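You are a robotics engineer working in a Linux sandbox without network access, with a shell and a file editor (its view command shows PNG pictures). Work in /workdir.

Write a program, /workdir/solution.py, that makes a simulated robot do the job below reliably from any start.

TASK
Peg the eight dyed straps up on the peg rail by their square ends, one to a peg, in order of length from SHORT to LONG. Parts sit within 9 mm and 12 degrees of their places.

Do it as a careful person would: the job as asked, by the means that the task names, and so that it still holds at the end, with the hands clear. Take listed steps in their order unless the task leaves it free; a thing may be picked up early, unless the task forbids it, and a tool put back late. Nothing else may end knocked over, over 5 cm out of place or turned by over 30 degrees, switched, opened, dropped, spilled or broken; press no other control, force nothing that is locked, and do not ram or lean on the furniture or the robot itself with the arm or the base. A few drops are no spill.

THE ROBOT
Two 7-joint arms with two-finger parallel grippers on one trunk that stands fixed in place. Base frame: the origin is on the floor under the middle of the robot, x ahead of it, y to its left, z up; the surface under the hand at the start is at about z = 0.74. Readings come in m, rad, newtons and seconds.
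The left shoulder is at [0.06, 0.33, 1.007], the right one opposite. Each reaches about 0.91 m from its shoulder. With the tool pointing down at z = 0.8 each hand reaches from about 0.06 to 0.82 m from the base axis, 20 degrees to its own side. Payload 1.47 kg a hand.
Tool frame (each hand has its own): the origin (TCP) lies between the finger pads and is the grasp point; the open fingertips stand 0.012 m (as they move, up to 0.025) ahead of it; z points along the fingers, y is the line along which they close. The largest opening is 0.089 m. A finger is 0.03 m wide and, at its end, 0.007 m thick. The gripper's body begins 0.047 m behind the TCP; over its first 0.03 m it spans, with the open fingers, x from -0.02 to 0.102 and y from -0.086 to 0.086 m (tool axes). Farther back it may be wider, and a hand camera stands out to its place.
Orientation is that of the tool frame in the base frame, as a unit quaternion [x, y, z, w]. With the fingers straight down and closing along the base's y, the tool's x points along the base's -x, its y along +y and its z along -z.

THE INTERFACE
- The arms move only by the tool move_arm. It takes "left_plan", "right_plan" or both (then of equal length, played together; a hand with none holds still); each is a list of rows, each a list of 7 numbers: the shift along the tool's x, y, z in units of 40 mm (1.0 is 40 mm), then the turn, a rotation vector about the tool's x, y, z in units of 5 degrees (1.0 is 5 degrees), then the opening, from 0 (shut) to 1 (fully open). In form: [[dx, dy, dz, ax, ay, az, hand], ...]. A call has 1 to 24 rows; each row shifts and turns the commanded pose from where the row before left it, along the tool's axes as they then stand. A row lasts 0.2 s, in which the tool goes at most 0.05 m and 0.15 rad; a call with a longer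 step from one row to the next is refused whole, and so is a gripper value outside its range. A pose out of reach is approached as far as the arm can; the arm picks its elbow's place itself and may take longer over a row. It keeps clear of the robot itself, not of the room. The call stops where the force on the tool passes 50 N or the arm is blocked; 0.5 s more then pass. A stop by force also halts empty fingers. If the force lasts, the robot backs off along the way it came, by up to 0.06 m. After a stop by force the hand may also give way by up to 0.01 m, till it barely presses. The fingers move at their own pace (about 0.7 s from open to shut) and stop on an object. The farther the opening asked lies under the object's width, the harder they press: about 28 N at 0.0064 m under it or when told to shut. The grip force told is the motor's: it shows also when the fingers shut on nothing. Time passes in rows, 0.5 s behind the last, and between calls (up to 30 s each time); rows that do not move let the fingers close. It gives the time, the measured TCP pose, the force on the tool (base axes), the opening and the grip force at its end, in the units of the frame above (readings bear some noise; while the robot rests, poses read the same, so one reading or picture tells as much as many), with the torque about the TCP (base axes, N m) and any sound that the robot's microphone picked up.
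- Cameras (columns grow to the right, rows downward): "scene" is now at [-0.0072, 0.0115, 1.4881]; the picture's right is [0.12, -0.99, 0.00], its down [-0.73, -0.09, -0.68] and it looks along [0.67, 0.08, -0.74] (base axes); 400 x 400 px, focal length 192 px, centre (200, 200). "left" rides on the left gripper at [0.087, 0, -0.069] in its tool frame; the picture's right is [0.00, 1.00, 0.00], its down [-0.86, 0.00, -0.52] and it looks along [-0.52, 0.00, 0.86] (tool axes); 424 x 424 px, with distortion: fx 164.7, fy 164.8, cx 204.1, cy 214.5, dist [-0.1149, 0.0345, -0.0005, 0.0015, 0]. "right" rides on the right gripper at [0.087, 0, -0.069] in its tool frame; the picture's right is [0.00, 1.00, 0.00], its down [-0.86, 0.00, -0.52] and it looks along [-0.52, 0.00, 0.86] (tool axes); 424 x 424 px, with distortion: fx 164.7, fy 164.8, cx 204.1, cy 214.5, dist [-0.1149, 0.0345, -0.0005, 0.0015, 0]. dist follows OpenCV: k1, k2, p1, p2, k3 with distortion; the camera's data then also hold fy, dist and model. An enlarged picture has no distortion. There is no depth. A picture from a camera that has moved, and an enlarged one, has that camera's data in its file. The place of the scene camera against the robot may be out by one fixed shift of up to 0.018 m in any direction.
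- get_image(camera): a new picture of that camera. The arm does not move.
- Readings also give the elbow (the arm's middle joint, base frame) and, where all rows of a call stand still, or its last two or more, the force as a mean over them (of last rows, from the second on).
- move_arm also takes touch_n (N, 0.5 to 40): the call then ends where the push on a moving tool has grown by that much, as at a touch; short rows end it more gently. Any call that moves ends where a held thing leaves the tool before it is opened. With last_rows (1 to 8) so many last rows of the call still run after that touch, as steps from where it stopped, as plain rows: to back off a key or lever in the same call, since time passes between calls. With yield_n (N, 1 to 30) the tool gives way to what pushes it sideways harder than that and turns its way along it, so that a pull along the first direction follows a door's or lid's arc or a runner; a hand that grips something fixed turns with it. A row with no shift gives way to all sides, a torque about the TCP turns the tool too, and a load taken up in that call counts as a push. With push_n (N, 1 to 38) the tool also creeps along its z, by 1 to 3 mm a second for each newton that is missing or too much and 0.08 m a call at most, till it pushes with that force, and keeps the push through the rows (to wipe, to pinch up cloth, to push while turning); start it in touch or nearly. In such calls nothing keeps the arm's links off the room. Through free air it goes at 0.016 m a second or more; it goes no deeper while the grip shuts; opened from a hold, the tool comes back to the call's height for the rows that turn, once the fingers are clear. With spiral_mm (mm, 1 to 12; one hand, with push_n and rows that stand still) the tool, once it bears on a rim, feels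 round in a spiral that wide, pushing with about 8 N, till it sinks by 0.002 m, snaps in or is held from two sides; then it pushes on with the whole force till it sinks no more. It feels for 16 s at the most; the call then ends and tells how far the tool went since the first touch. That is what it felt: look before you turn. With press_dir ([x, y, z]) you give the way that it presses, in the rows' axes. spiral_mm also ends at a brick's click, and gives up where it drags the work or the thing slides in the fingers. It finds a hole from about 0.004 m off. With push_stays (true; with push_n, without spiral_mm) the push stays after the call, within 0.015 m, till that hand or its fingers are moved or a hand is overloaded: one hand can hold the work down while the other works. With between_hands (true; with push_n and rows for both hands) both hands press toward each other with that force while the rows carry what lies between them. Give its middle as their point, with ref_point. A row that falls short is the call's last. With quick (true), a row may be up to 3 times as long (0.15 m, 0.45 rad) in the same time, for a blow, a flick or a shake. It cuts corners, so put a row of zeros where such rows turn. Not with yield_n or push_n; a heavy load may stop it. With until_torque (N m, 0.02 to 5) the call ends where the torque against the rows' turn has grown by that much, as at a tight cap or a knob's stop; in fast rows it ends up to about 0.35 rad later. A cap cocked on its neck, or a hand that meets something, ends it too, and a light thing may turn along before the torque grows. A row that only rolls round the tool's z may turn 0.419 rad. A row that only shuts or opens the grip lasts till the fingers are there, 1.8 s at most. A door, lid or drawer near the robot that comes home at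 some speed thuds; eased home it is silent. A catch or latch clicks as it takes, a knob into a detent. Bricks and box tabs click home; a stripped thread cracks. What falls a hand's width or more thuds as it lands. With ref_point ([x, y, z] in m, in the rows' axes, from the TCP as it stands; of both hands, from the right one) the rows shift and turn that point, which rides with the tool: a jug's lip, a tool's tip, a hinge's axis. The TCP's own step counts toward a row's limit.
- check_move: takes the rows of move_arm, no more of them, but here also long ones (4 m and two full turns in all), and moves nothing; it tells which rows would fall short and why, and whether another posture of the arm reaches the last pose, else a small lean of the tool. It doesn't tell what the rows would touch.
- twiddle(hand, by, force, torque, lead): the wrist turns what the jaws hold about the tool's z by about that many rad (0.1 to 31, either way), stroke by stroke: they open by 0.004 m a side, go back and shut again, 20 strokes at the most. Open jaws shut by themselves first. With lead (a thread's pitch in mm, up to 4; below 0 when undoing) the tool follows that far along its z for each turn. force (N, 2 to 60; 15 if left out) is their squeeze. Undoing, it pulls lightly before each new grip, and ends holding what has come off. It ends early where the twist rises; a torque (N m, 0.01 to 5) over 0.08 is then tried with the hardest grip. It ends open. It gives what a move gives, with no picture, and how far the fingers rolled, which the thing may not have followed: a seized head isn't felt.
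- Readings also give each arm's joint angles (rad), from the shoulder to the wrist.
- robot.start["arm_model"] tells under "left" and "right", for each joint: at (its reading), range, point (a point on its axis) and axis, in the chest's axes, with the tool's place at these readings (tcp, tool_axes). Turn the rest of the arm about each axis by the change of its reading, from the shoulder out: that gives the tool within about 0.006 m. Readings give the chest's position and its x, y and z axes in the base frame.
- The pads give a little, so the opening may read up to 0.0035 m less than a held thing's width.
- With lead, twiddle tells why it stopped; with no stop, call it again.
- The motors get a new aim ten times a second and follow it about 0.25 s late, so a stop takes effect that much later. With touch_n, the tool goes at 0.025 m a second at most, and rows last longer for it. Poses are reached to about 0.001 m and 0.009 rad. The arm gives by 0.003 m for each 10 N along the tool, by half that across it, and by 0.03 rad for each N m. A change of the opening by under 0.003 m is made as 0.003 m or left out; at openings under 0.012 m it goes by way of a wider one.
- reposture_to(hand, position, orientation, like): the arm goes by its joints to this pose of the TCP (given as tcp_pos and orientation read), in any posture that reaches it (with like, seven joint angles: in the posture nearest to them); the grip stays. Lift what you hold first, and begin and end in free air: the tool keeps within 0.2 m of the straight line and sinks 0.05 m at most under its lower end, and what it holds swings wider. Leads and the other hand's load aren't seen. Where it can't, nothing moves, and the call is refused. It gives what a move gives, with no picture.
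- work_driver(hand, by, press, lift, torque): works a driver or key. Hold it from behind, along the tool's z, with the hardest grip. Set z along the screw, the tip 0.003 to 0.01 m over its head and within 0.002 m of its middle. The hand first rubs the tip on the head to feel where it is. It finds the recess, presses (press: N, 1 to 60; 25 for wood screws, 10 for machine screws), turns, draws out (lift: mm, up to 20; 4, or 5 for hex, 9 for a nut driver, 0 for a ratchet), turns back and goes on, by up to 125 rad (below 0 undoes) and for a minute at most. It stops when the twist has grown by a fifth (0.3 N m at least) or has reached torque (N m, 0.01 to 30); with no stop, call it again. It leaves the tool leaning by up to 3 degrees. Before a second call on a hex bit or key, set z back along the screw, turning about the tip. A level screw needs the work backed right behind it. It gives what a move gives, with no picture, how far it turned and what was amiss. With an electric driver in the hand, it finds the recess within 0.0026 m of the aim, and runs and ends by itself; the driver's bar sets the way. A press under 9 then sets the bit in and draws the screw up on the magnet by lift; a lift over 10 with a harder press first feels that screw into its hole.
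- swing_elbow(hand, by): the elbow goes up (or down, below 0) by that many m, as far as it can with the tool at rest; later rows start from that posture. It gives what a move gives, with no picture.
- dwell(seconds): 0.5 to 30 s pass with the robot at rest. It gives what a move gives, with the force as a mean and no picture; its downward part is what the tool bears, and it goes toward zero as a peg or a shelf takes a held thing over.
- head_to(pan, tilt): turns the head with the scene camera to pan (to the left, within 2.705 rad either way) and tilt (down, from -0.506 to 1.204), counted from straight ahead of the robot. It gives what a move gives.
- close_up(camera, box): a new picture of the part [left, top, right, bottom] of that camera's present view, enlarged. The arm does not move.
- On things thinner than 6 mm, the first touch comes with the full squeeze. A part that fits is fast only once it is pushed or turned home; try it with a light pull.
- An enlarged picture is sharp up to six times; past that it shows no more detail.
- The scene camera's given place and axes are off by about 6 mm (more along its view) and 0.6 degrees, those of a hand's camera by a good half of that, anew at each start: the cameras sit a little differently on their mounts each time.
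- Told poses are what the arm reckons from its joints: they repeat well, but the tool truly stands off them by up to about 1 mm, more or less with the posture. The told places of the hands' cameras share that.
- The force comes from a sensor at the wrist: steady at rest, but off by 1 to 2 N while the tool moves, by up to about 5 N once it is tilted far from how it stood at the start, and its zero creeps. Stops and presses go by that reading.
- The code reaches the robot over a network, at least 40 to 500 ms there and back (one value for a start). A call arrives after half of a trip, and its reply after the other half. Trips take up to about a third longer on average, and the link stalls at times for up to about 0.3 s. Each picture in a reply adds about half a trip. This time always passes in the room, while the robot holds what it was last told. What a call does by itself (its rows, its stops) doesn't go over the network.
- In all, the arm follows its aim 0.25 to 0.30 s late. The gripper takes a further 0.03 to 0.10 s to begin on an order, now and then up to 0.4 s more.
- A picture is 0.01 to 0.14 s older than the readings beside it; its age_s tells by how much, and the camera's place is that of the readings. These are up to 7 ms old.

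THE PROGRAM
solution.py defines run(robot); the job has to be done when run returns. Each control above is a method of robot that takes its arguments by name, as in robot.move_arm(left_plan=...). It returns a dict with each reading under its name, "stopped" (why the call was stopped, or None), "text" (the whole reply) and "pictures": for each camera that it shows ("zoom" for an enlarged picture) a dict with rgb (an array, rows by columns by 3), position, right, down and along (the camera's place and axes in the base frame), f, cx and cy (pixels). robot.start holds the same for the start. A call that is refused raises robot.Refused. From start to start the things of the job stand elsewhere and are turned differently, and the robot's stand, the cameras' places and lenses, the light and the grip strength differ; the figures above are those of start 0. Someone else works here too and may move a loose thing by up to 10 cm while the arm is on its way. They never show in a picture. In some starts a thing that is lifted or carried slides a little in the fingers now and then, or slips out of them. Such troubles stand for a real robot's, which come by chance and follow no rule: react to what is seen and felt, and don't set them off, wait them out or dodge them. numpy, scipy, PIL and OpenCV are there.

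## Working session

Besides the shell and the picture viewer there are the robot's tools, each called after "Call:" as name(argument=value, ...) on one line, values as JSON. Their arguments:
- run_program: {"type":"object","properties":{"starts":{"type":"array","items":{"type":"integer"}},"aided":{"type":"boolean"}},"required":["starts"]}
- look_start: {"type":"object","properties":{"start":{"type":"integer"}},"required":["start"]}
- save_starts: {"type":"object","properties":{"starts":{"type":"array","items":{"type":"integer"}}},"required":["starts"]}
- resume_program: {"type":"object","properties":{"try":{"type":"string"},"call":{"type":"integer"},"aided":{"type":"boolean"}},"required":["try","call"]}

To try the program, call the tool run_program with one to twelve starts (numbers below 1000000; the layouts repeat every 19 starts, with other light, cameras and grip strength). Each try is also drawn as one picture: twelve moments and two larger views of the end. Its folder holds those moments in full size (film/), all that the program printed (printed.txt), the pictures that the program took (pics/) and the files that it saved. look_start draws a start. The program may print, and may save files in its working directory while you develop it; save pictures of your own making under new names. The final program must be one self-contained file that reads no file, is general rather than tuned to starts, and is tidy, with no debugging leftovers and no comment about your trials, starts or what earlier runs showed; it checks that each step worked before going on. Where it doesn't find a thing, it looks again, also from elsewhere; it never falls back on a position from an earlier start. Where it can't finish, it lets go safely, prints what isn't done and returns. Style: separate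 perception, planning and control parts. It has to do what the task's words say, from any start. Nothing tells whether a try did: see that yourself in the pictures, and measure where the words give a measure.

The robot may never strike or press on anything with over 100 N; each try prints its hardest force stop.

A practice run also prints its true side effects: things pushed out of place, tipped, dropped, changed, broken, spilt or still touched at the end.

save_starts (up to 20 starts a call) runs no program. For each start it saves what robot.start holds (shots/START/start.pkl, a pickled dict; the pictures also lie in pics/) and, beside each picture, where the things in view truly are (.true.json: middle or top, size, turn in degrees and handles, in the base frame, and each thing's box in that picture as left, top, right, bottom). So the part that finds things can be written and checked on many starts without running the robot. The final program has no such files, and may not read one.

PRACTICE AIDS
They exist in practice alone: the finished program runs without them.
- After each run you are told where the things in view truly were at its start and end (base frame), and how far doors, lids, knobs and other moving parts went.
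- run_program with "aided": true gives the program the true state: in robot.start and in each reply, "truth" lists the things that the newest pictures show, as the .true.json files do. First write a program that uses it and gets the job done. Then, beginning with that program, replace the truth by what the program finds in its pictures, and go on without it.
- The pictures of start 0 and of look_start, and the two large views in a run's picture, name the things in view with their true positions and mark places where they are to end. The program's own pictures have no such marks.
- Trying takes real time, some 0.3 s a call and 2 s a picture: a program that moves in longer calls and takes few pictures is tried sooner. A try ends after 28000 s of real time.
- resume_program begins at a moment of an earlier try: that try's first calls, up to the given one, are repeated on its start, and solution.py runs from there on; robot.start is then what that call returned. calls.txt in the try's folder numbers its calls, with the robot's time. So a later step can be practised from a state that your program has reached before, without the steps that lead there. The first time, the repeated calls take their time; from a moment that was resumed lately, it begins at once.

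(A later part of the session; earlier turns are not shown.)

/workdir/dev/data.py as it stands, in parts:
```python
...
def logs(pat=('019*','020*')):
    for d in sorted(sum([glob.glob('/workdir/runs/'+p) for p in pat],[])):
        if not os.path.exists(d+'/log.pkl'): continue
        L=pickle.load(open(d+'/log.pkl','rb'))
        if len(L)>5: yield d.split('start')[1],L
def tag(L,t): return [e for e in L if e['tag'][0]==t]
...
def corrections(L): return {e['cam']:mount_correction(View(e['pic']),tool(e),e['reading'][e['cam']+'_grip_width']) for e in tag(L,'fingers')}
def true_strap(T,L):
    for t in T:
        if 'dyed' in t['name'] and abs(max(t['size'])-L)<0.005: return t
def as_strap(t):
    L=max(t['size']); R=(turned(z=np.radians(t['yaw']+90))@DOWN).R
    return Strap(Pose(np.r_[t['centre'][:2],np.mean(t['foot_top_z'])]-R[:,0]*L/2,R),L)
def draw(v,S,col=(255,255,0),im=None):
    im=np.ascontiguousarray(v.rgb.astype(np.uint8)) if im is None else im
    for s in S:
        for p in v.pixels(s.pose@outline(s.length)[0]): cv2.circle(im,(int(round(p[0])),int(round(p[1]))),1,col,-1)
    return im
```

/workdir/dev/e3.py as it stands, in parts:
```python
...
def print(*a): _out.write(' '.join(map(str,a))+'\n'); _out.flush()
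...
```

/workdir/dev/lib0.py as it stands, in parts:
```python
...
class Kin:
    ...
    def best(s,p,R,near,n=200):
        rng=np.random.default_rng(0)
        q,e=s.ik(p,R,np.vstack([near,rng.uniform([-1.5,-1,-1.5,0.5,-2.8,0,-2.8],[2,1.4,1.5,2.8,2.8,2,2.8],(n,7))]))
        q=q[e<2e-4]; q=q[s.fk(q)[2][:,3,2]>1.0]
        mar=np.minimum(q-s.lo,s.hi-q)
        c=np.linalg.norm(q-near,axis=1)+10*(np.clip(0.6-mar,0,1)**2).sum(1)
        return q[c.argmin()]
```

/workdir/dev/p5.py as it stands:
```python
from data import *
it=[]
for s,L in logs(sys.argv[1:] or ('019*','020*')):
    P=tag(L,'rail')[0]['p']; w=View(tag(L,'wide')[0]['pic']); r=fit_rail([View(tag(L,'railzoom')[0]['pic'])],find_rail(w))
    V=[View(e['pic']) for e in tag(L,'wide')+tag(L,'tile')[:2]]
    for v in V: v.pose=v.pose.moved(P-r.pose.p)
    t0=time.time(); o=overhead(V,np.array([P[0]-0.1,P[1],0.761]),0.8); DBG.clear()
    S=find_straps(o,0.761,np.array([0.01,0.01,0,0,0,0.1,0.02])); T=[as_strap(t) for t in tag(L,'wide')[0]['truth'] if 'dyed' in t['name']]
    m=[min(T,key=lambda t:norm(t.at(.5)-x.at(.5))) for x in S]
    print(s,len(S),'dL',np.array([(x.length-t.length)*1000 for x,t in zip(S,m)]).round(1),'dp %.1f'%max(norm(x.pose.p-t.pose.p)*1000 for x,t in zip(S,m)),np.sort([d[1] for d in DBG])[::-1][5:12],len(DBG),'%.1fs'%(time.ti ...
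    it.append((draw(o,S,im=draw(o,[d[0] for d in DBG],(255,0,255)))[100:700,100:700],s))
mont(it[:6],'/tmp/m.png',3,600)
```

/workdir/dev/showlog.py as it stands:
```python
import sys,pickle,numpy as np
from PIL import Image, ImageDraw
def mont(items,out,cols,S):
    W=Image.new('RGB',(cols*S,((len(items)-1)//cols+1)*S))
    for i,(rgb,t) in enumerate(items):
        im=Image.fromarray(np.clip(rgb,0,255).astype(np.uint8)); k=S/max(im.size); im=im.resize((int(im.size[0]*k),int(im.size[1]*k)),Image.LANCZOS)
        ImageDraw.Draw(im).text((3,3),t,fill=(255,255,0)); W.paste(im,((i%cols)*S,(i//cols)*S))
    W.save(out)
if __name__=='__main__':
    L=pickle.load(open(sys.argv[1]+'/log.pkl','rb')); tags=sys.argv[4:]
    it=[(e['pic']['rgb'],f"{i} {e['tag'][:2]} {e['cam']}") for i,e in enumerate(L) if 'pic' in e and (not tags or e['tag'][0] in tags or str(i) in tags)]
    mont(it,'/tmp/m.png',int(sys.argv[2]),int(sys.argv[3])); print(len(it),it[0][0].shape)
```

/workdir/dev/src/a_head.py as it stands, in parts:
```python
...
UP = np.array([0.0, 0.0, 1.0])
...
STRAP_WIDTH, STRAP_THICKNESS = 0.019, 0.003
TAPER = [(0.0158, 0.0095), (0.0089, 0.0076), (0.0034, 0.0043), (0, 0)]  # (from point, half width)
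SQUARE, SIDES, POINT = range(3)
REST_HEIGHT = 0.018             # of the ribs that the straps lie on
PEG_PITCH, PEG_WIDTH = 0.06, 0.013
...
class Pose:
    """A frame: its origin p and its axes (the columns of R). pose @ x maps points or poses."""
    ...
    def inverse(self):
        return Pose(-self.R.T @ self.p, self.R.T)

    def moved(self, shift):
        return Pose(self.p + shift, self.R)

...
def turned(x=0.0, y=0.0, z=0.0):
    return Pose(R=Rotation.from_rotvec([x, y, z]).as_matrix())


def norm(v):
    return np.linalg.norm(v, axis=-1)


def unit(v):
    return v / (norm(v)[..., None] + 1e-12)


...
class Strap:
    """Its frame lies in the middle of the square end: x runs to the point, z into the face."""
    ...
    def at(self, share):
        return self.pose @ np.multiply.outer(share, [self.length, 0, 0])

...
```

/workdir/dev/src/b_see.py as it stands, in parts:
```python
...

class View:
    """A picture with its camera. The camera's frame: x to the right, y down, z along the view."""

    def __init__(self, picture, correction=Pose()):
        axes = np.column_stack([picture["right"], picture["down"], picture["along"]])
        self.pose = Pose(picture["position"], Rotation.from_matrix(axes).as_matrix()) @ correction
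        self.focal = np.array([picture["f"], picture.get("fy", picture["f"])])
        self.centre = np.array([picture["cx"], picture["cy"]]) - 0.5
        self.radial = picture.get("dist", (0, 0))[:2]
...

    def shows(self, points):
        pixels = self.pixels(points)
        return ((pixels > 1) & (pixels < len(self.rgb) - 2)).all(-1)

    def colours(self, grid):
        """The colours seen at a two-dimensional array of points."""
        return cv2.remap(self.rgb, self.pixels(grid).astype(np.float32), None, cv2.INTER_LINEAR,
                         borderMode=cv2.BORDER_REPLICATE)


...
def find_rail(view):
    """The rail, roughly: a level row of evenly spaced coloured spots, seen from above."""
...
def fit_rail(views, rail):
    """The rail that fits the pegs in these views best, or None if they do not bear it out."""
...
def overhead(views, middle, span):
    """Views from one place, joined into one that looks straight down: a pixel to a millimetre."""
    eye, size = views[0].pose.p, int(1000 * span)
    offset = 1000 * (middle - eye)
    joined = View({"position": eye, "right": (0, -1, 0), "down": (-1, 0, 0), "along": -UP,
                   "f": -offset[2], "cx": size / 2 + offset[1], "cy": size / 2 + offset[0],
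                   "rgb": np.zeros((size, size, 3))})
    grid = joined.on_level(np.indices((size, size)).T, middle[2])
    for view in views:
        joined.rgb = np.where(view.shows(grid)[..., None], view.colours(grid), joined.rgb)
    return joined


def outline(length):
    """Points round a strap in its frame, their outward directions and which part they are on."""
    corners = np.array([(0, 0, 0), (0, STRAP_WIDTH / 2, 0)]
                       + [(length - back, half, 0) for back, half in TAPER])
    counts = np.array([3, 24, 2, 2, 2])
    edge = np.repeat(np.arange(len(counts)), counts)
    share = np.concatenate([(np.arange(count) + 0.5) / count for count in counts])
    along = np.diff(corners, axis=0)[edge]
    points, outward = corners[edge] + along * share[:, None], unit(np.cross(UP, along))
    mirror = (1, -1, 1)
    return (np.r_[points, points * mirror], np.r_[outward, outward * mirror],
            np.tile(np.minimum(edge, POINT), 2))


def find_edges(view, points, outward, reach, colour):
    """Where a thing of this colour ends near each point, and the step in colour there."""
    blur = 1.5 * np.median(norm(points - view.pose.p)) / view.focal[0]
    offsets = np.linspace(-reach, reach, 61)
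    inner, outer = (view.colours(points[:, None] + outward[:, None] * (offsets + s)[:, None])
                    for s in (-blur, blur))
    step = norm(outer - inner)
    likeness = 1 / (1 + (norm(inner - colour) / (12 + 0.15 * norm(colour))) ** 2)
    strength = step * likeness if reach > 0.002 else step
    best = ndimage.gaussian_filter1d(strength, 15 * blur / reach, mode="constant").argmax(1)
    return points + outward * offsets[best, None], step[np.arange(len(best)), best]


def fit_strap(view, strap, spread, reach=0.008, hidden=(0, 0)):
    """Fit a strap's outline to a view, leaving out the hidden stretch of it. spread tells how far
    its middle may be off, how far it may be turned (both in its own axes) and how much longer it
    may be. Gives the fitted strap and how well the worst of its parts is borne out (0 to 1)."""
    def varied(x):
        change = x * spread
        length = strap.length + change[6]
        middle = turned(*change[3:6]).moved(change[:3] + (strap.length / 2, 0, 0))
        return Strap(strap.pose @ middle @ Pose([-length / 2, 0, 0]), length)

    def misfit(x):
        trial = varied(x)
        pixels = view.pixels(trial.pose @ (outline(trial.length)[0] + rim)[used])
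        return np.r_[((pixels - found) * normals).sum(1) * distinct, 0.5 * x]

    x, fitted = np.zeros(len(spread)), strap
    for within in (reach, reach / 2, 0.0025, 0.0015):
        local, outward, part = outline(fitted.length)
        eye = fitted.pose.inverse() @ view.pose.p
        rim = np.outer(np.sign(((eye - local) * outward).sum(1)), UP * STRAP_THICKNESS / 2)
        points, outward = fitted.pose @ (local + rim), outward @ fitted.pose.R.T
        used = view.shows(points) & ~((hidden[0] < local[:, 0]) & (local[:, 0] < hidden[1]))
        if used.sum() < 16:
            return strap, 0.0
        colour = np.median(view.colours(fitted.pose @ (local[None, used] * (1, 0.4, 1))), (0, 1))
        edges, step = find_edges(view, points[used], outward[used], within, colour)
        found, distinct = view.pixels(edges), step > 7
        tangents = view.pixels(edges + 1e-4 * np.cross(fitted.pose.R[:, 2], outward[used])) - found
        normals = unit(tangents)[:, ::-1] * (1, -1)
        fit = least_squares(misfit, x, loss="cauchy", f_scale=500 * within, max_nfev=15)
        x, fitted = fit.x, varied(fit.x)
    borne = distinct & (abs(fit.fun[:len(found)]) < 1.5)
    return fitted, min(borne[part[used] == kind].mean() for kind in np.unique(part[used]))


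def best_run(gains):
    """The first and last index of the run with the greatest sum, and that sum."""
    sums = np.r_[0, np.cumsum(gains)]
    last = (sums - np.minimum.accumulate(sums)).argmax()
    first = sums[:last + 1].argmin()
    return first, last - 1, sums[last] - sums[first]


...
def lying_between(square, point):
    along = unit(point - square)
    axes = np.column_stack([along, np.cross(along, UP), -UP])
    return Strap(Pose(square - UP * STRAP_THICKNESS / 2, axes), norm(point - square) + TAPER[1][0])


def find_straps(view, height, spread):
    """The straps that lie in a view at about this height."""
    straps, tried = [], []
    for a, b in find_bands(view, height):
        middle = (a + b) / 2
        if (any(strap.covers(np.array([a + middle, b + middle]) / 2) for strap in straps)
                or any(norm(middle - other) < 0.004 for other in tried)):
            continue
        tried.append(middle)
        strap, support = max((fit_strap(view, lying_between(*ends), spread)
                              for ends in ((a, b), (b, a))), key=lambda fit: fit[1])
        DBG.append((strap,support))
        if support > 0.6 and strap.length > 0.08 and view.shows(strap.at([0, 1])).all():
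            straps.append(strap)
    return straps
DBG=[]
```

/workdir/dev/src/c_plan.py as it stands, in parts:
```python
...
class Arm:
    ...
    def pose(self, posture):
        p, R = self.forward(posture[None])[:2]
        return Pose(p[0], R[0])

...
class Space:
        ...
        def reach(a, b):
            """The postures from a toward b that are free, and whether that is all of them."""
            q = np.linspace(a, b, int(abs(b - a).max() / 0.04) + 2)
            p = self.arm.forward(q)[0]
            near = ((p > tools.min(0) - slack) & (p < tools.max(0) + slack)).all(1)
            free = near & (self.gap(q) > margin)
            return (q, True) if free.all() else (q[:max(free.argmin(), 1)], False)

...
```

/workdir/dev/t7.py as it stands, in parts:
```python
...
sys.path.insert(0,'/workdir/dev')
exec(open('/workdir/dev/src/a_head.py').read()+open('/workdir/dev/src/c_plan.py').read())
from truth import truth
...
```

View /tmp/m.png

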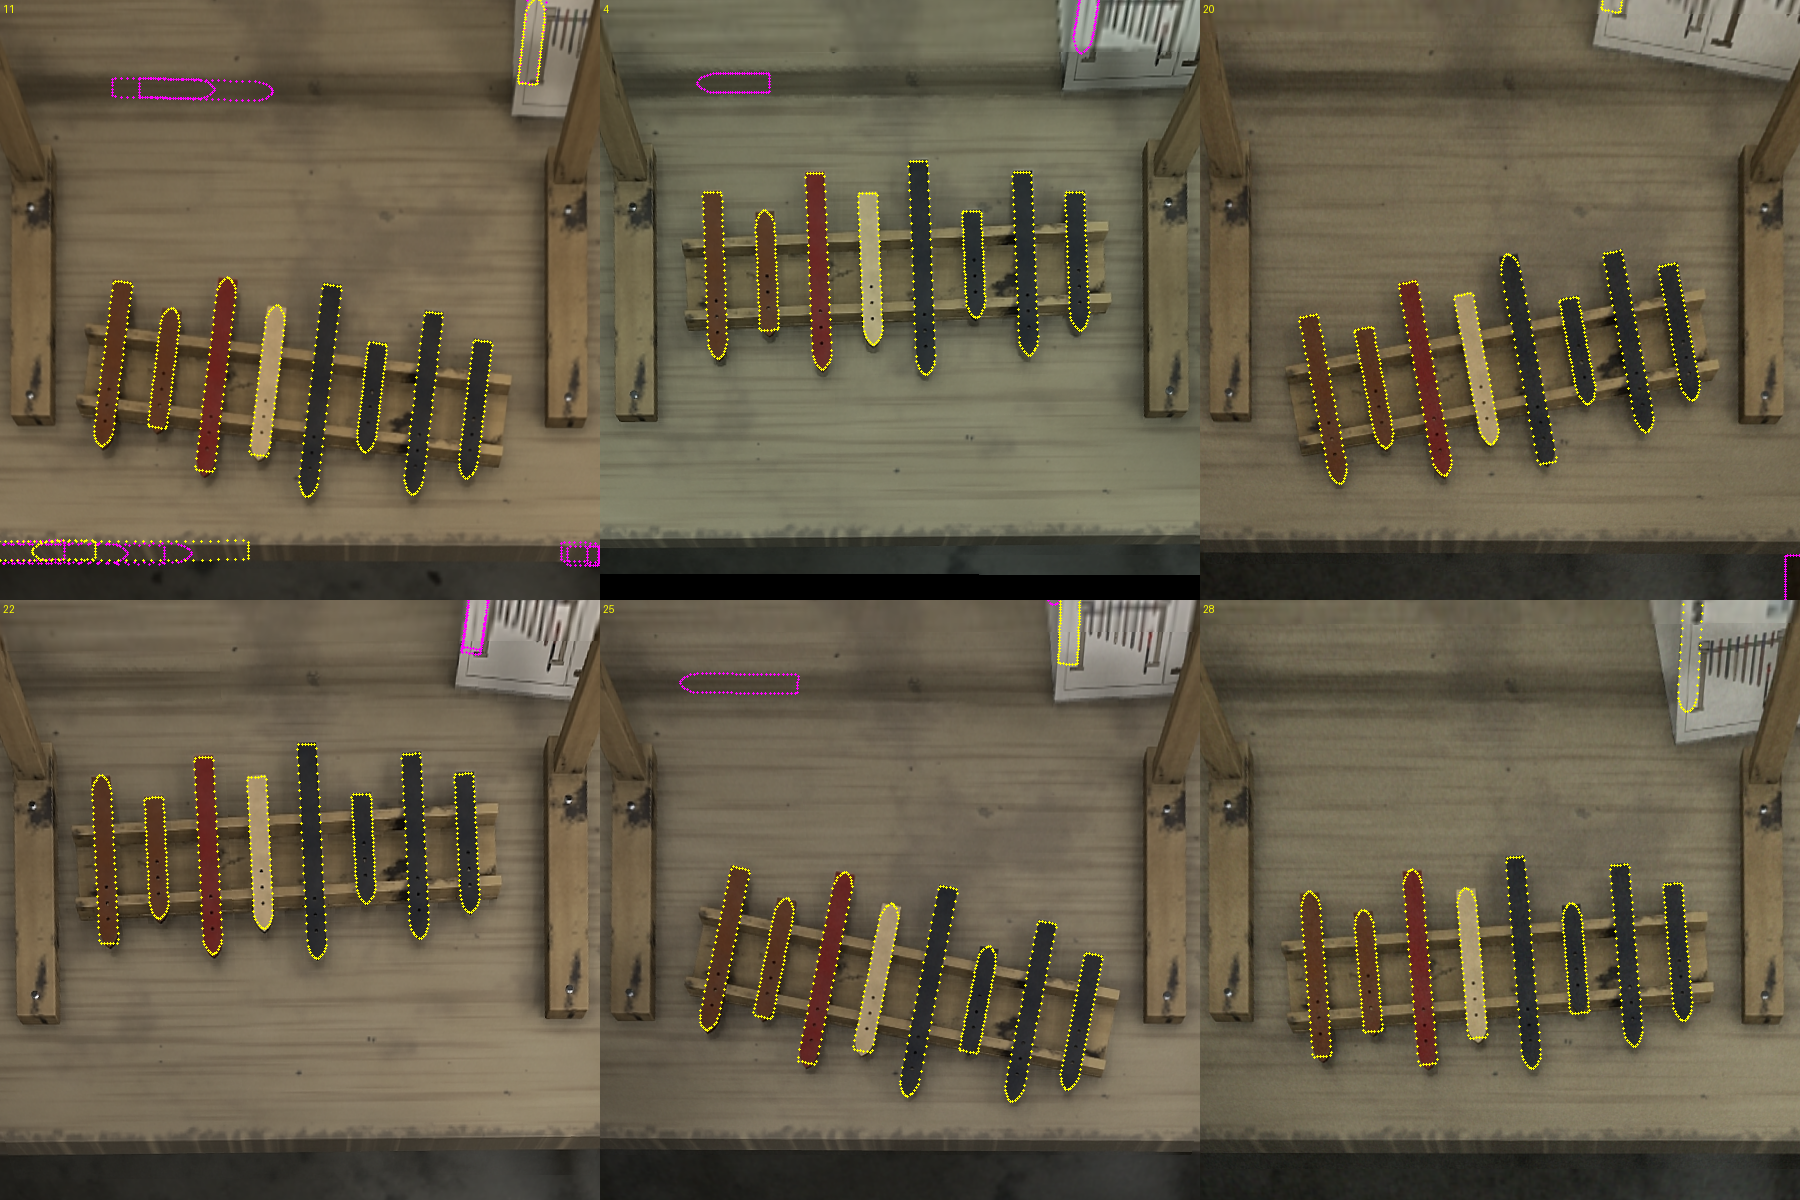

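```bash
cd /workdir/dev && python3 - <<'E'
s=open('src/b_see.py').read()
i=s.index('def outline'); j=s.index('def find_edges')
s=s[:i]+'''def outline(length):
    """Points round a strap in its frame, their outward directions and which part they are on."""
    corners = np.array([(0, 0, 0), (0, STRAP_WIDTH / 2, 0), (0.008, STRAP_WIDTH / 2, 0)]
                       + [(length - back, half, 0) for back, half in TAPER])
    counts, parts = (3, 2, 24, 1, 2, 2), ("square", "square", "sides", "point", "point", "point")
    edge = np.repeat(np.arange(len(counts)), counts)
    share = np.concatenate([(np.arange(count) + 0.5) / count for count in counts])
    along = np.diff(corners, axis=0)[edge]
    points, outward = corners[edge] + along * share[:, None], unit(np.cross(UP, along))
    mirror = (1, -1, 1)
    return (np.r_[points, points * mirror], np.r_[outward, outward * mirror],
            np.tile(np.repeat(parts, counts), 2))


def silhouette(view, strap, hidden):
    """What lifts each outline point to the rim that the view sees, and which points it shows."""
    points, outward, _ = outline(strap.length)
    facing = np.sign(((strap.pose.inverse() @ view.pose.p - points) * outward).sum(1))
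    open_to_view = (points[:, 0] < hidden[0]) | (points[:, 0] >= hidden[1])
    return (np.outer(facing, UP * STRAP_THICKNESS / 2),
            open_to_view & view.shows(strap.pose @ points))


def support(view, strap, hidden=(0, 0)):
    """How clearly the view shows the least clear part of this strap's outline: 1 at best."""
    points, outward, part = outline(strap.length)
    rim, shown = silhouette(view, strap, hidden)
    if shown.sum() < 16:
        return 0.0
    face = np.clip(points, (0.008, -0.004, 0), (strap.length - 0.014, 0.004, 0)) - abs(rim)
    margin = 0.0007 + 1.2 * abs((view.pose.inverse() @ strap.at(0.5))[2]) / view.focal[0]
    face, *others = view.colours(strap.pose @ [face, points - abs(rim) - margin * outward,
                                               points + rim + margin * outward])
    inner, outer = norm(others - face)
    clearness = (outer - inner) / (outer + inner + 8)
    return min(clearness[shown & (part == kind)].mean() for kind in set(part[shown]))


'''+s[j:]
i=s.index('def fit_strap'); j=s.index('def best_run')
s=s[:i]+'''def fit_strap(view, strap, spread, reach=0.008, hidden=(0, 0)):
    """Fit a strap's outline, but for a hidden stretch, to the edges within reach. spread tells how
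    far its middle may be off, how far it may be turned (in its own axes) and its length be out."""
    def varied(x):
        change = x * spread
        length = strap.length + change[6]
        middle = turned(*change[3:6]).moved(change[:3] + (strap.length / 2, 0, 0))
        return Strap(strap.pose @ middle @ Pose([-length / 2, 0, 0]), length)

    def misfit(x):
        trial = varied(x)
        pixels = view.pixels(trial.pose @ (outline(trial.length)[0] + rim)[shown])
        return np.r_[((pixels - found) * normals).sum(1) * (step > 7), 0.5 * x]

    x = np.zeros(len(spread))
    for within in (reach, reach / 2, 0.0025, 0.0015):
        fitted = varied(x)
        rim, shown = silhouette(view, fitted, hidden)
        if shown.sum() < 16:
            break
        points, outward, _ = (values[shown] for values in outline(fitted.length))
        colour = np.median(view.colours(fitted.pose @ (points[None] * (1, 0.4, 1))), (0, 1))
        outward = outward @ fitted.pose.R.T
        edges, step = find_edges(view, fitted.pose @ (points + rim[shown]), outward, within, colour)
        found = view.pixels(edges)
        tangents = view.pixels(edges + 1e-4 * np.cross(fitted.pose.R[:, 2], outward)) - found
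        normals = unit(tangents)[:, ::-1] * (1, -1)
        x = least_squares(misfit, x, loss="cauchy", f_scale=500 * within, max_nfev=15).x
    return varied(x)


'''+s[j:]
s=s.replace('''        strap, support = max((fit_strap(view, lying_between(*ends), spread)
                              for ends in ((a, b), (b, a))), key=lambda fit: fit[1])
        DBG.append((strap,support))
        if support > 0.6 and''','''        fits = [fit_strap(view, lying_between(*ends), spread) for ends in ((a, b), (b, a))]
        strap = max(fits, key=lambda fit: support(view, fit))
        DBG.append((strap,support(view,strap),min(support(view,f) for f in fits)))
        if support(view, strap) > CLEAR and''')
s=s.replace("class View:","CLEAR = 0.35    # the least support that a strap counts as seen with\n\n\nclass View:")
open('src/b_see.py','w').write(s)
s=open('src/a_head.py').read().replace("SQUARE, SIDES, POINT = range(3)\n","")
open('src/a_head.py','w').write(s)
s=open('p5.py').read().replace("len(DBG),","'rev%.2f'%max(d[2] for d in DBG),")
open('p5.py','w').write(s)
E
python3 p5.py
```

```text
11 8 dL [-1.  -3.4 -0.9 -3.4 -2.5 -0.9 -2.9  0.4] dp 3.8 [0.71 0.69 0.53 0.31 0.29 0.28 0.28] rev0.52 6.0s
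4 8 dL [-0.4 -2.8 -0.8 -3.1 -2.8 -1.3 -3.5 -2.5] dp 2.5 [0.68 0.67 0.67 0.2  0.19] rev0.46 2.6s
20 8 dL [-2.3 -0.5  5.2 -1.8 -1.1 -2.4 -1.4 -1. ] dp 3.8 [0.65 0.62 0.39 0.35 0.33 0.27 0.25] rev0.48 2.6s
22 8 dL [ 1.  -2.3  0.7 -2.4 -1.9  0.1 -3.  -0.2] dp 4.2 [0.66 0.66 0.66 0.36 0.27 0.22 0.2 ] rev0.47 2.8s
25 9 dL [ -1.3  -3.5  -1.3  -3.5  -2.7  -1.1  -3.2  -0.5 -27.7] dp 293.0 [0.71 0.65 0.64 0.38 0.28 0.08] rev0.40 2.4s
28 8 dL [-1.6 -3.2 -2.1 -2.8 -2.7 -1.8 -3.  -0.5] dp 5.5 [0.64 0.56 0.55 0.51 0.3  0.24 0.19] rev0.42 3.3s
29 9 dL [ -0.6  -2.7  -0.6  -2.2  -2.8  -0.6  -2.4   0.8 -43.2] dp 309.3 [0.64 0.63 0.54 0.37 0.32 0.22 0.2 ] rev0.43 2.9s
35 8 dL [ 0.3 -2.2 -0.1 -2.  -2.3  0.1 -2.6  1.6] dp 3.3 [0.69 0.63 0.42 0.3  0.3  0.28 0.28] rev0.42 4.3s
36 9 dL [-2.4 -0.9 -3.5 -2.7 -1.2 -1.2 -1.  -3.5 28.6] dp 273.9 [0.67 0.6  0.55 0.38 0.36 0.25] rev0.42 2.5s
37 8 dL [-0.3 -1.  -0.6 -1.1 -1.7 -0.6 -2.1  0.1] dp 1.9 [0.67 0.64 0.55 0.3  0.29 0.28 0.26] rev0.41 3.3s
38 8 dL [-0.6 -3.5 -0.1 -3.4 -3.  -0.4 -3.1  6.9] dp 1.6 [0.68 0.66 0.35 0.35 0.32 0.23 0.21] rev0.48 2.8s
40 8 dL [-0.8 -3.7 -0.6 -3.6 -3.4 -1.1 -3.4 -2.9] dp 2.8 [0.68 0.66 0.63 0.28 0.24 0.24 0.23] rev0.50 3.2s
43 9 dL [  0.1  -2.2   0.1  -1.9  -1.9  -0.7  -3.   -2.9 -47.4] dp 199.1 [0.68 0.68 0.64 0.5  0.27 0.26 0.26] rev0.50 4.5s
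```

```bash
cd /workdir/dev && cat >> p5.py <<'E'
mont(bad,'/tmp/m.png',6,330)
E
python3 - <<'E'
s=open('/workdir/dev/p5.py').read()
s=s.replace("it=[]","it=[];bad=[]").replace("mont(it[:6]","""    for d in DBG:
        if 0.345<d[1]<0.54:
            c=o.pixels(d[0].at(0.8)).astype(int); z=View(tag(L,'wide')[0]['pic']); z.pose=o.pose; z.rgb=cv2.resize(cv2.getRectSubPix(o.rgb.astype(np.uint8),(111,111),c.astype(float)),None,fx=3,fy=3,interpolation=cv2.INTER_CUBIC); z.focal=o.focal*3; z.centre=(o.centre-c+55)*3+1
            bad.append((draw(z,[d[0]]),f'{s} {d[1]:.2f} {d[0].length:.3f}'))
mont(it[:6]""")
open('/workdir/dev/p5.py','w').write(s)
E
python3 p5.py >/dev/null
```

```text
(no output)
```

View /tmp/m.png

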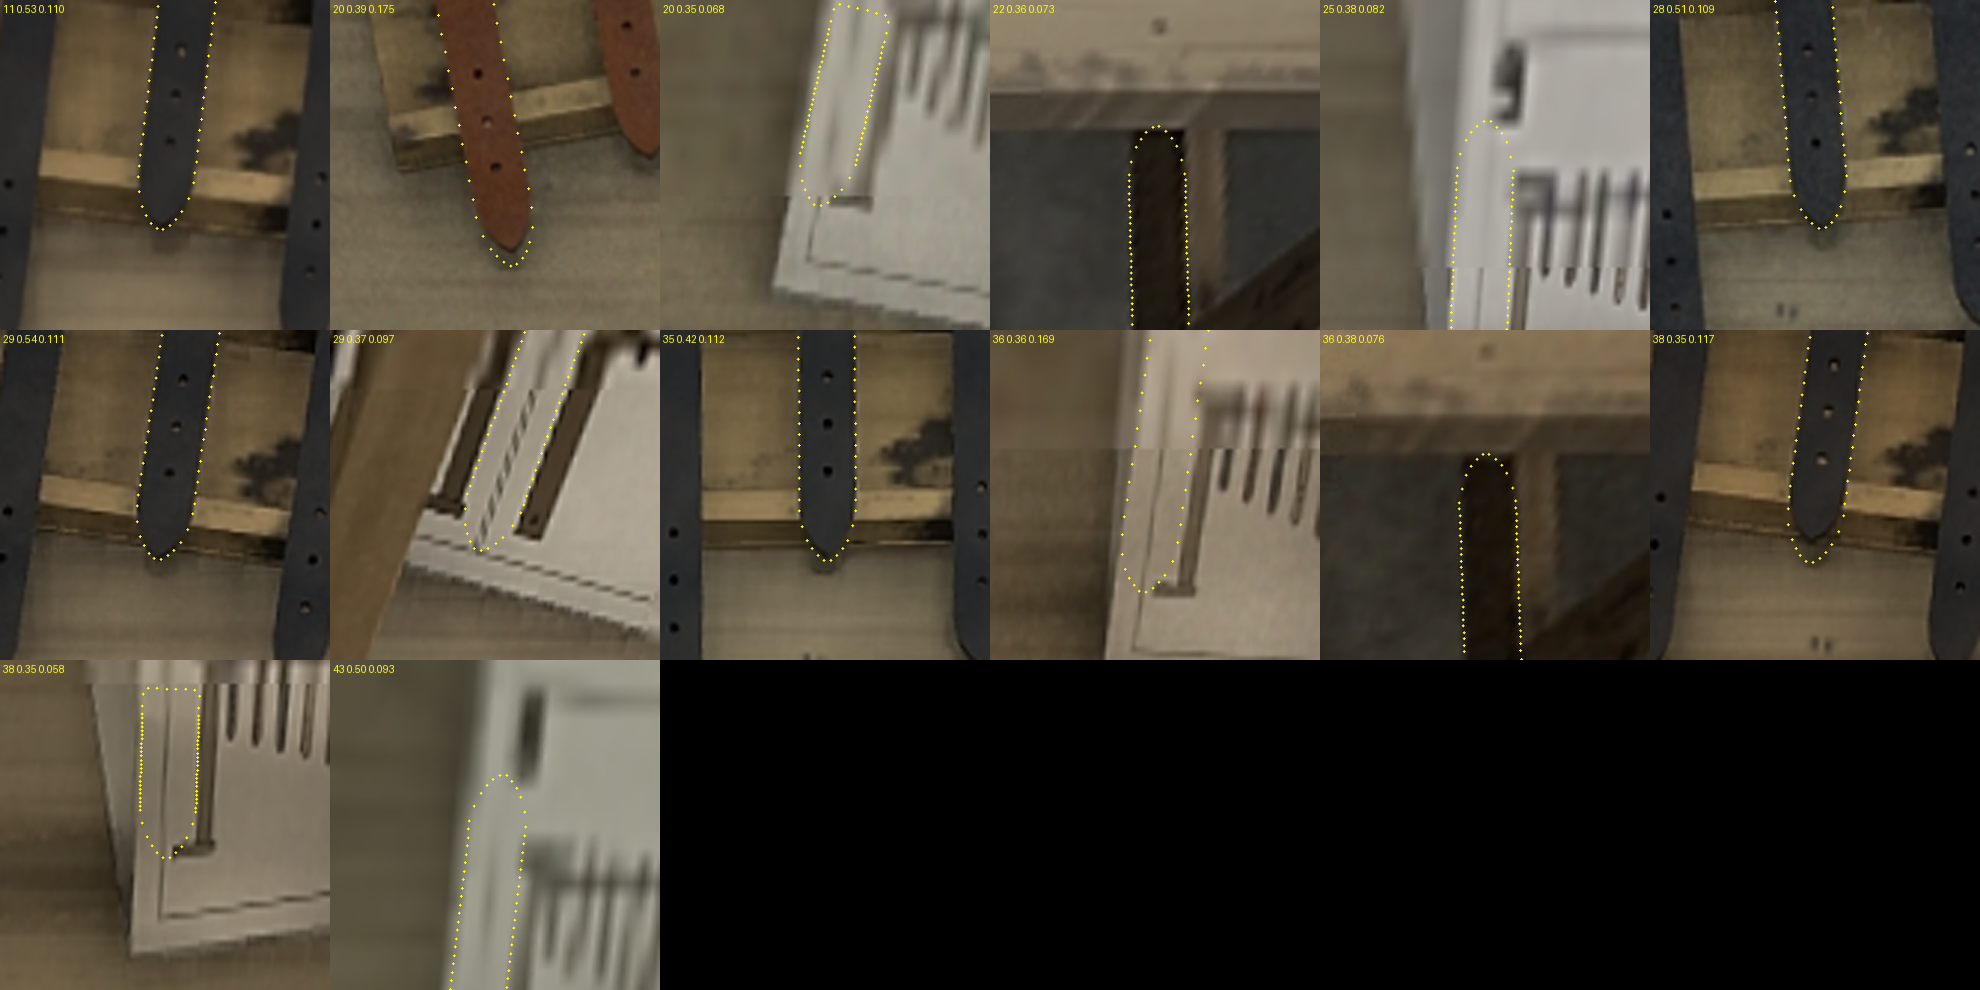

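```bash
cd /workdir/dev && python3 - <<'E'
s=open('src/b_see.py').read()
i=s.index('def find_edges'); j=s.index('def fit_strap')
s=s[:i]+'''def find_edges(view, points, outward, reach, colour):
    """Where this colour ends (or, given none, the sharpest edge is) within reach of each point,
    and the step in colour there."""
    blur = view.pixel_size(points)[:, None]
    offsets = np.linspace(-1, 1, 61) * np.maximum(reach, 1.5 * blur)
    inner, outer = (view.colours(points[:, None] + outward[:, None] * (offsets + s)[..., None])
                    for s in (-blur, blur))
    strength = step = norm(outer - inner)
    if colour is not None:
        strength = 1 / (norm(inner - colour) + KAPPA) - 1 / (norm(outer - colour) + KAPPA)
    best = ndimage.gaussian_filter1d(strength, SIG, mode="constant").argmax(1)
    best = np.arange(len(best)), best
    return points + outward * offsets[best][:, None], step[best]


'''+s[j:]
s=s.replace('''    def shows(self''','''    def pixel_size(self, points):
        return abs((points - self.pose.p) @ self.pose.R[:, 2]) / self.focal[0]

    def shows(self''')
s=s.replace("abs((view.pose.inverse() @ strap.at(0.5))[2]) / view.focal[0]","view.pixel_size(strap.at(0.5))")
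s=s.replace("(reach, reach / 2, 0.0025, 0.0015)","(reach, reach / 2, reach / 4, 0)")
s=s.replace("edges, step = find_edges(view, fitted.pose @ (points + rim[shown]), outward, within, colour)","edges, step = find_edges(view, fitted.pose @ (points + rim[shown]), outward, within,\n                                 colour if within else None)")
s=s.replace("f_scale=500 * within","f_scale=0.7 + 400 * within")
s=s.replace('''        return cv2.remap(self.rgb, self.pixels(grid).astype(np.float32), None, cv2.INTER_LINEAR,
                         borderMode=cv2.BORDER_REPLICATE)''','''        rgb = cv2.remap(self.rgb, self.pixels(grid).astype(np.float32), None, cv2.INTER_LINEAR,
                        borderMode=cv2.BORDER_REPLICATE)
        return rgb + HUE * (rgb - rgb.mean(2, keepdims=True))''')
s=s.replace("view.colours(grid), joined.rgb)","cv2.remap(view.rgb, view.pixels(grid).astype(np.float32), None, cv2.INTER_LINEAR), joined.rgb)")
s+="import os\nKAPPA,SIG,HUE=[float(x) for x in os.environ.get('PAR','20 5 0').split()]\n"
open('src/b_see.py','w').write(s)
E
cat > p6.py <<'E'
from data import *
D=[];F=[];Sup=[];bad=0
for s,L in logs(sys.argv[1:] or ('019*','020*')):
    P=tag(L,'rail')[0]['p']; w=View(tag(L,'wide')[0]['pic']); r=fit_rail([View(tag(L,'railzoom')[0]['pic'])],find_rail(w))
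    V=[View(e['pic']) for e in tag(L,'tile')[:2]]
    for v in V: v.pose=v.pose.moved(P-r.pose.p)
    o=overhead(V,np.array([P[0]-0.1,P[1],0.761]),0.8); DBG.clear()
    S=find_straps(o,0.761,np.array([0.01,0.01,0,0,0,0.1,0.02])); T=[as_strap(t) for t in tag(L,'wide')[0]['truth'] if 'dyed' in t['name']]
    bad+=len(S)!=8
    for x,sp,_ in DBG:
        t=min(T,key=lambda t:norm(t.pose.p-x.pose.p))
        if norm(t.pose.p-x.pose.p)<0.01: D.append((x.length-t.length)*1000); Sup.append(sp)
        elif x.length>0.08: F.append(sp)
print(os.environ.get('PAR'),bad,len(D),'dL',np.percentile(D,[0,5,50,95,100]),'sup',np.sort(Sup)[:4],'false',np.sort(F)[-3:])
E
export OMP_NUM_THREADS=1; for p in "20 5 0" "20 5 1" "12 5 1" "30 5 2" "20 3 1" "20 8 1"; do echo $p; done | xargs -P2 -I{} env PAR="{}" python3 p6.py
```

```text
20 5 0 10 104 dL [-3.13 -2.91 -1.73 -0.13  6.52] sup [0.36 0.48 0.5  0.52] false [0.43 0.44 0.45]
20 5 1 8 103 dL [-3.3  -3.11 -1.94 -0.59  0.5 ] sup [0.61 0.63 0.63 0.63] false [0.45 0.51 0.51]
30 5 2 9 104 dL [-3.52 -3.19 -2.03 -0.67  0.34] sup [0.64 0.64 0.65 0.65] false [0.45 0.49 0.49]
12 5 1 9 103 dL [-4.33 -3.64 -2.2  -0.77  0.29] sup [0.59 0.6  0.6  0.62] false [0.45 0.49 0.51]
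20 8 1 10 103 dL [-3.56 -3.32 -2.12 -0.68  0.37] sup [0.58 0.58 0.58 0.61] false [0.46 0.48 0.51]
20 3 1 8 103 dL [-3.12 -2.96 -1.8  -0.45  0.71] sup [0.61 0.63 0.63 0.63] false [0.43 0.46 0.5 ]
```

```bash
cd /workdir/dev && sed -i "s/'20 5 0'/'30 3 2'/" src/b_see.py && cat > p7.py <<'E'
from data import *
rng=np.random.default_rng(0); bad=[]
R={0:[],1:[]}
for s,L in logs(sys.argv[1:] or ('019*','020*')):
    C=corrections(L)
    for k,e in enumerate(tag(L,'lying')):
        t=true_strap(e['truth'],e['tag'][1])
        if not t: continue
        t=as_strap(t); v=View(e['pic'],C[e['cam']])
        g=Strap(t.pose@turned(z=rng.normal(0,0.01)).moved([*rng.normal(0,0.0025,2),0]),t.length+rng.normal(-0.002,0.001))
        x=fit_strap(v,g,np.array([0.01,0.01,0,0,0,0.1,0.01]),0.01); y=fit_strap(v,x,np.array([0.01,0.01,0.01,0,0.1,0.1,0.01]),0.004)
        d=t.pose.inverse()@x.pose; d2=t.pose.inverse()@y.at(0.5)
        r=[d.p[0]*1000,d.p[1]*1000,np.degrees(d.R[1,0]),(x.length-t.length)*1000,support(v,x),d2[2]*1000,np.degrees(y.pose.R[2,0]),(y.length-t.length)*1000]; R[k%2].append(r)
        if r[4]<0.5 or abs(r[3])>3: bad.append((draw(v,[x]),f'{s} {k%2} {t.length} {np.array(r[:5])}'))
for r in R.values(): r=np.array(r); print(len(r),'\n',r.mean(0),'\n',r.std(0),'\n',r.min(0),'\n',r.max(0))
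print(len(bad)); bad and mont(bad[:10],'/tmp/m.png',5,400)
E
python3 p7.py
```

```text
84 
 [-0.35 -0.01 -0.01 -0.75  0.66  0.28  0.1   0.07] 
 [2.34 1.07 0.49 2.65 0.12 1.12 0.45 3.94] 
 [-18.22  -2.34  -1.09  -3.29   0.05  -2.67  -1.15  -3.34] 
 [ 2.91  3.37  0.91 18.07  0.8   2.98  0.89 32.37]
84 
 [-36.96  -3.99   0.08  28.48   0.6    0.34   0.2   29.4 ] 
 [278.29  35.15   0.89 273.37   0.16   0.89   0.37 273.27] 
 [-2497.6   -324.05    -1.08   -28.69    -0.09    -1.89    -0.64   -32.53] 
 [   3.15    2.46    6.97 2518.79    0.79    2.85    0.94 2518.79]
20
```

View /tmp/m.png

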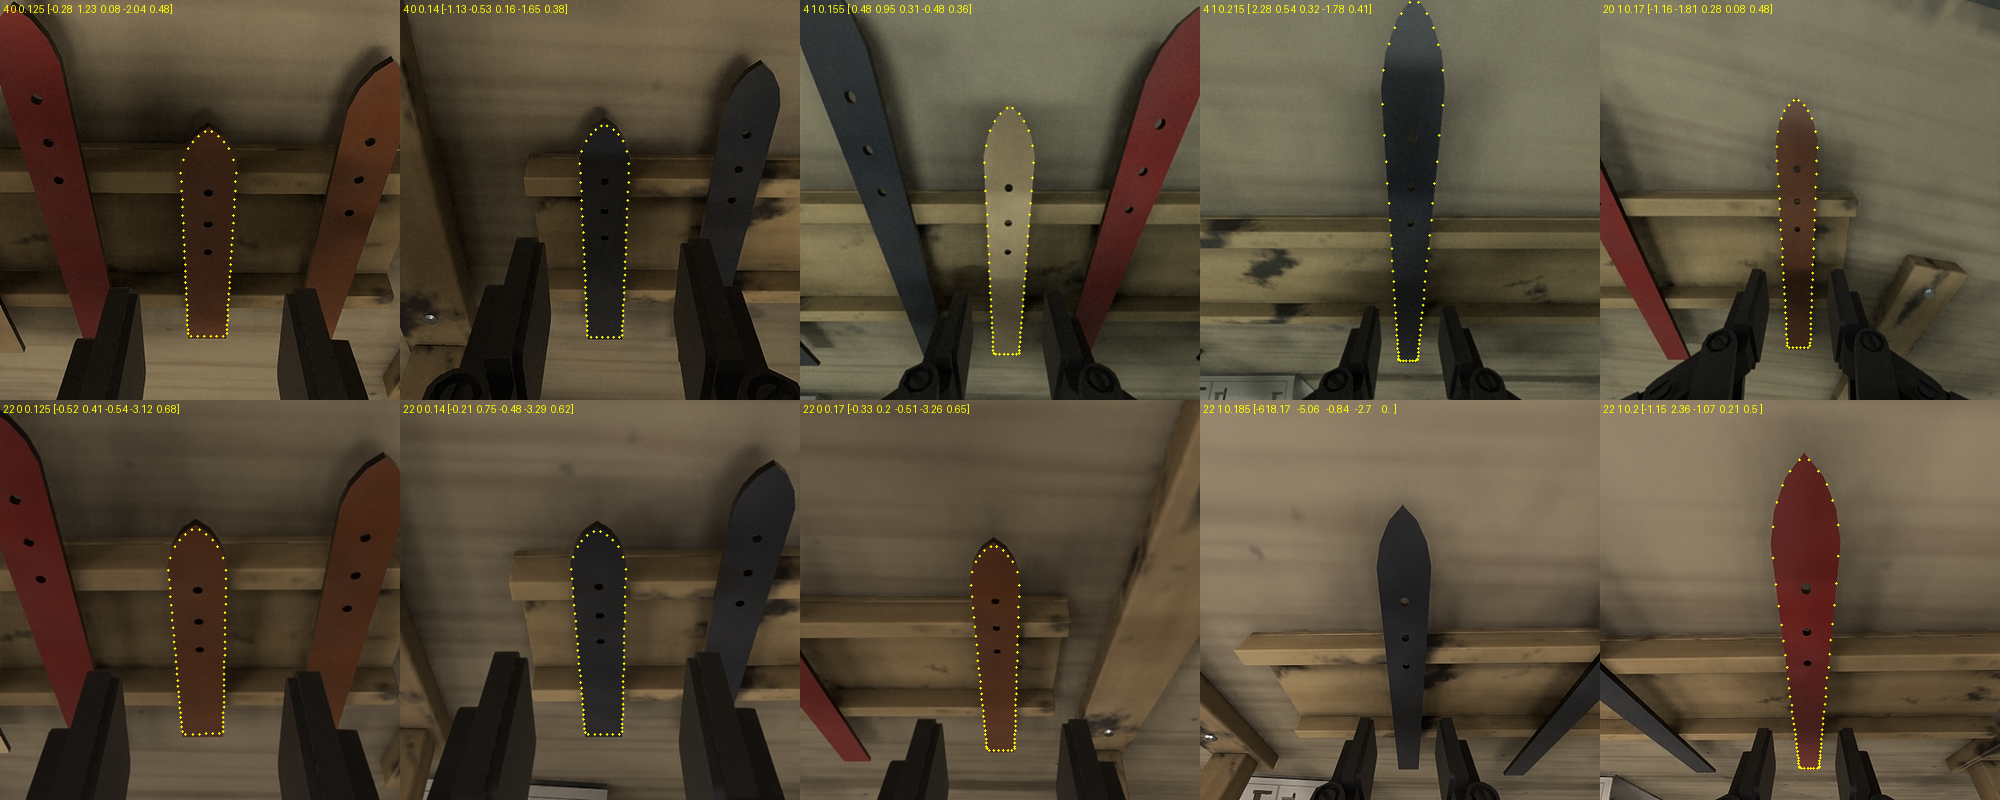

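```bash
cd /workdir/dev && python3 - <<'E'
s=open('src/b_see.py').read()
i=s.index('def outline'); j=s.index('def best_run')
s=s[:i]+'''def outline(length):
    """Points round a strap's face, in its frame: on the edge, their outward directions, points of
    the face close by, and which part of the strap they belong to."""
    corners = np.array([(0, 0, 0), (0, STRAP_WIDTH / 2, 0), (0.008, STRAP_WIDTH / 2, 0)]
                       + [(length - back, half, 0) for back, half in TAPER])
    counts, parts = (3, 2, 24, 1, 2, 2), ("square", "square", "sides", "point", "point", "point")
    edge = np.repeat(np.arange(len(counts)), counts)
    share = np.concatenate([(np.arange(count) + 0.5) / count for count in counts])
    along = np.diff(corners, axis=0)[edge]
    half = corners[edge] + along * share[:, None] - UP * STRAP_THICKNESS / 2
    points, outward = (np.r_[some, some * (1, -1, 1)] for some in (half, unit(np.cross(UP, along))))
    face = np.clip(points, (0.012, -0.004, -1), (length - 0.018, 0.004, 1))
    return points, outward, face, np.tile(np.repeat(parts, counts), 2)


def in_sight(view, strap, hidden):
    """Which points of a strap's outline a view shows, if this stretch of the strap is hidden."""
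    points = outline(strap.length)[0]
    return view.shows(strap.pose @ points) & (np.digitize(points[:, 0], hidden) != 1)


def support(view, strap, hidden=(0, 0)):
    """How clearly the view shows the least clear part of this strap's outline: 1 at best."""
    shown = in_sight(view, strap, hidden)
    if shown.sum() < 16:
        return 0.0
    points, outward, face, part = (values[shown] for values in outline(strap.length))
    margin = outward * (0.0008 + 1.2 * view.pixel_size(strap.pose @ points))
    face, inner, outer = view.colours(strap.pose @ [face, points - margin, points + margin])
    inner, outer = norm(inner - face), norm(outer - face)
    clearness = (outer - inner) / (outer + inner + 8)
    return min(clearness[part == kind].mean() for kind in set(part))


def find_edges(view, strap, reach):
    """Where the face's colour ends within reach of the outline (with no reach: the sharpest edges
    right at it). Gives their pixels and normals; these are zero where there is no edge."""
    points, outward, face, _ = outline(strap.length)
    points, outward = strap.pose @ points, outward @ strap.pose.R.T
    pixel = view.pixel_size(points)
    offsets = np.linspace(-1, 1, 61) * np.maximum(reach, 1.5 * pixel)
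    inner, outer = (view.colours(points[:, None] + outward[:, None] * (offsets + s)[..., None])
                    for s in (-pixel, pixel))
    strength = step = norm(outer - inner)
    if reach:
        colours = view.colours(strap.pose @ face[:, None])
        colours = [np.median(colours[abs(face[:, 0] - x) < 3 * reach], 0) for x in face[:, 0]]
        strength = 1 / (norm(inner - colours) + KAPPA) - 1 / (norm(outer - colours) + KAPPA)
    best = ndimage.gaussian_filter1d(strength, SIG, mode="constant").argmax(1)
    best = np.arange(len(best)), best
    edges = points + outward * offsets[best][:, None]
    pixels = view.pixels(edges)
    tangents = unit(view.pixels(edges + 1e-4 * np.cross(strap.pose.R[:, 2], outward)) - pixels)
    return pixels, tangents[:, ::-1] * (1, -1) * (step[best] > 7)[:, None]


def fit_strap(view, strap, spread, reach=0.008, hidden=(0, 0)):
    """Fit a strap's outline, but for a hidden stretch, to the edges within reach. spread tells how
    far its middle may be off, how far it may be turned (in its own axes) and its length be out."""
    def varied(x):
        change = x * spread
        length = strap.length + change[6]
        middle = turned(*change[3:6]).moved(change[:3] + (strap.length / 2, 0, 0))
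        return Strap(strap.pose @ middle @ Pose([-length / 2, 0, 0]), length)

    def misfit(x):
        trial = varied(x)
        errors = ((view.pixels(trial.pose @ outline(trial.length)[0]) - edges) * normals).sum(1)
        return np.r_[leeway * np.arcsinh(errors[shown] / leeway), 0.5 * x]

    x = np.zeros(len(spread))
    for within in (reach, reach / 2, reach / 4, 0):
        shown, leeway = in_sight(view, varied(x), hidden), 0.3 + 100 * within
        edges, normals = find_edges(view, varied(x), within)
        x = least_squares(misfit, x, max_nfev=20).x
    return varied(x)


'''+s[j:]
s=s.replace("abs((points - self.pose.p) @ self.pose.R[:, 2])","abs((points - self.pose.p) @ self.pose.R[:, 2:])")
open('src/b_see.py','w').write(s)
E
export OMP_NUM_THREADS=1; python3 p6.py & python3 p7.py; wait
```

```text
84 
 [-0.1  -0.01 -0.   -0.6   0.67  0.3   0.1   0.01] 
 [1.26 1.07 0.48 0.87 0.09 1.1  0.43 1.23] 
 [-4.12 -2.31 -1.07 -2.23  0.37 -2.57 -0.88 -3.57] 
 [2.75 3.34 0.87 2.09 0.8  2.88 1.17 2.88]
84 
 [ 0.13 -0.04 -0.   -0.91  0.62  0.37  0.11 -0.07] 
 [1.35 0.87 0.48 1.21 0.13 0.84 0.33 1.12] 
 [-3.53 -1.79 -1.08 -3.56  0.09 -1.82 -0.54 -2.93] 
 [3.15 2.47 0.87 3.16 0.8  2.71 0.88 2.57]
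17
None 5 104 dL [-1.64 -1.15 -0.19  1.17  2.65] sup [0.6  0.6  0.61 0.61] false [0.42 0.43 0.44]
```

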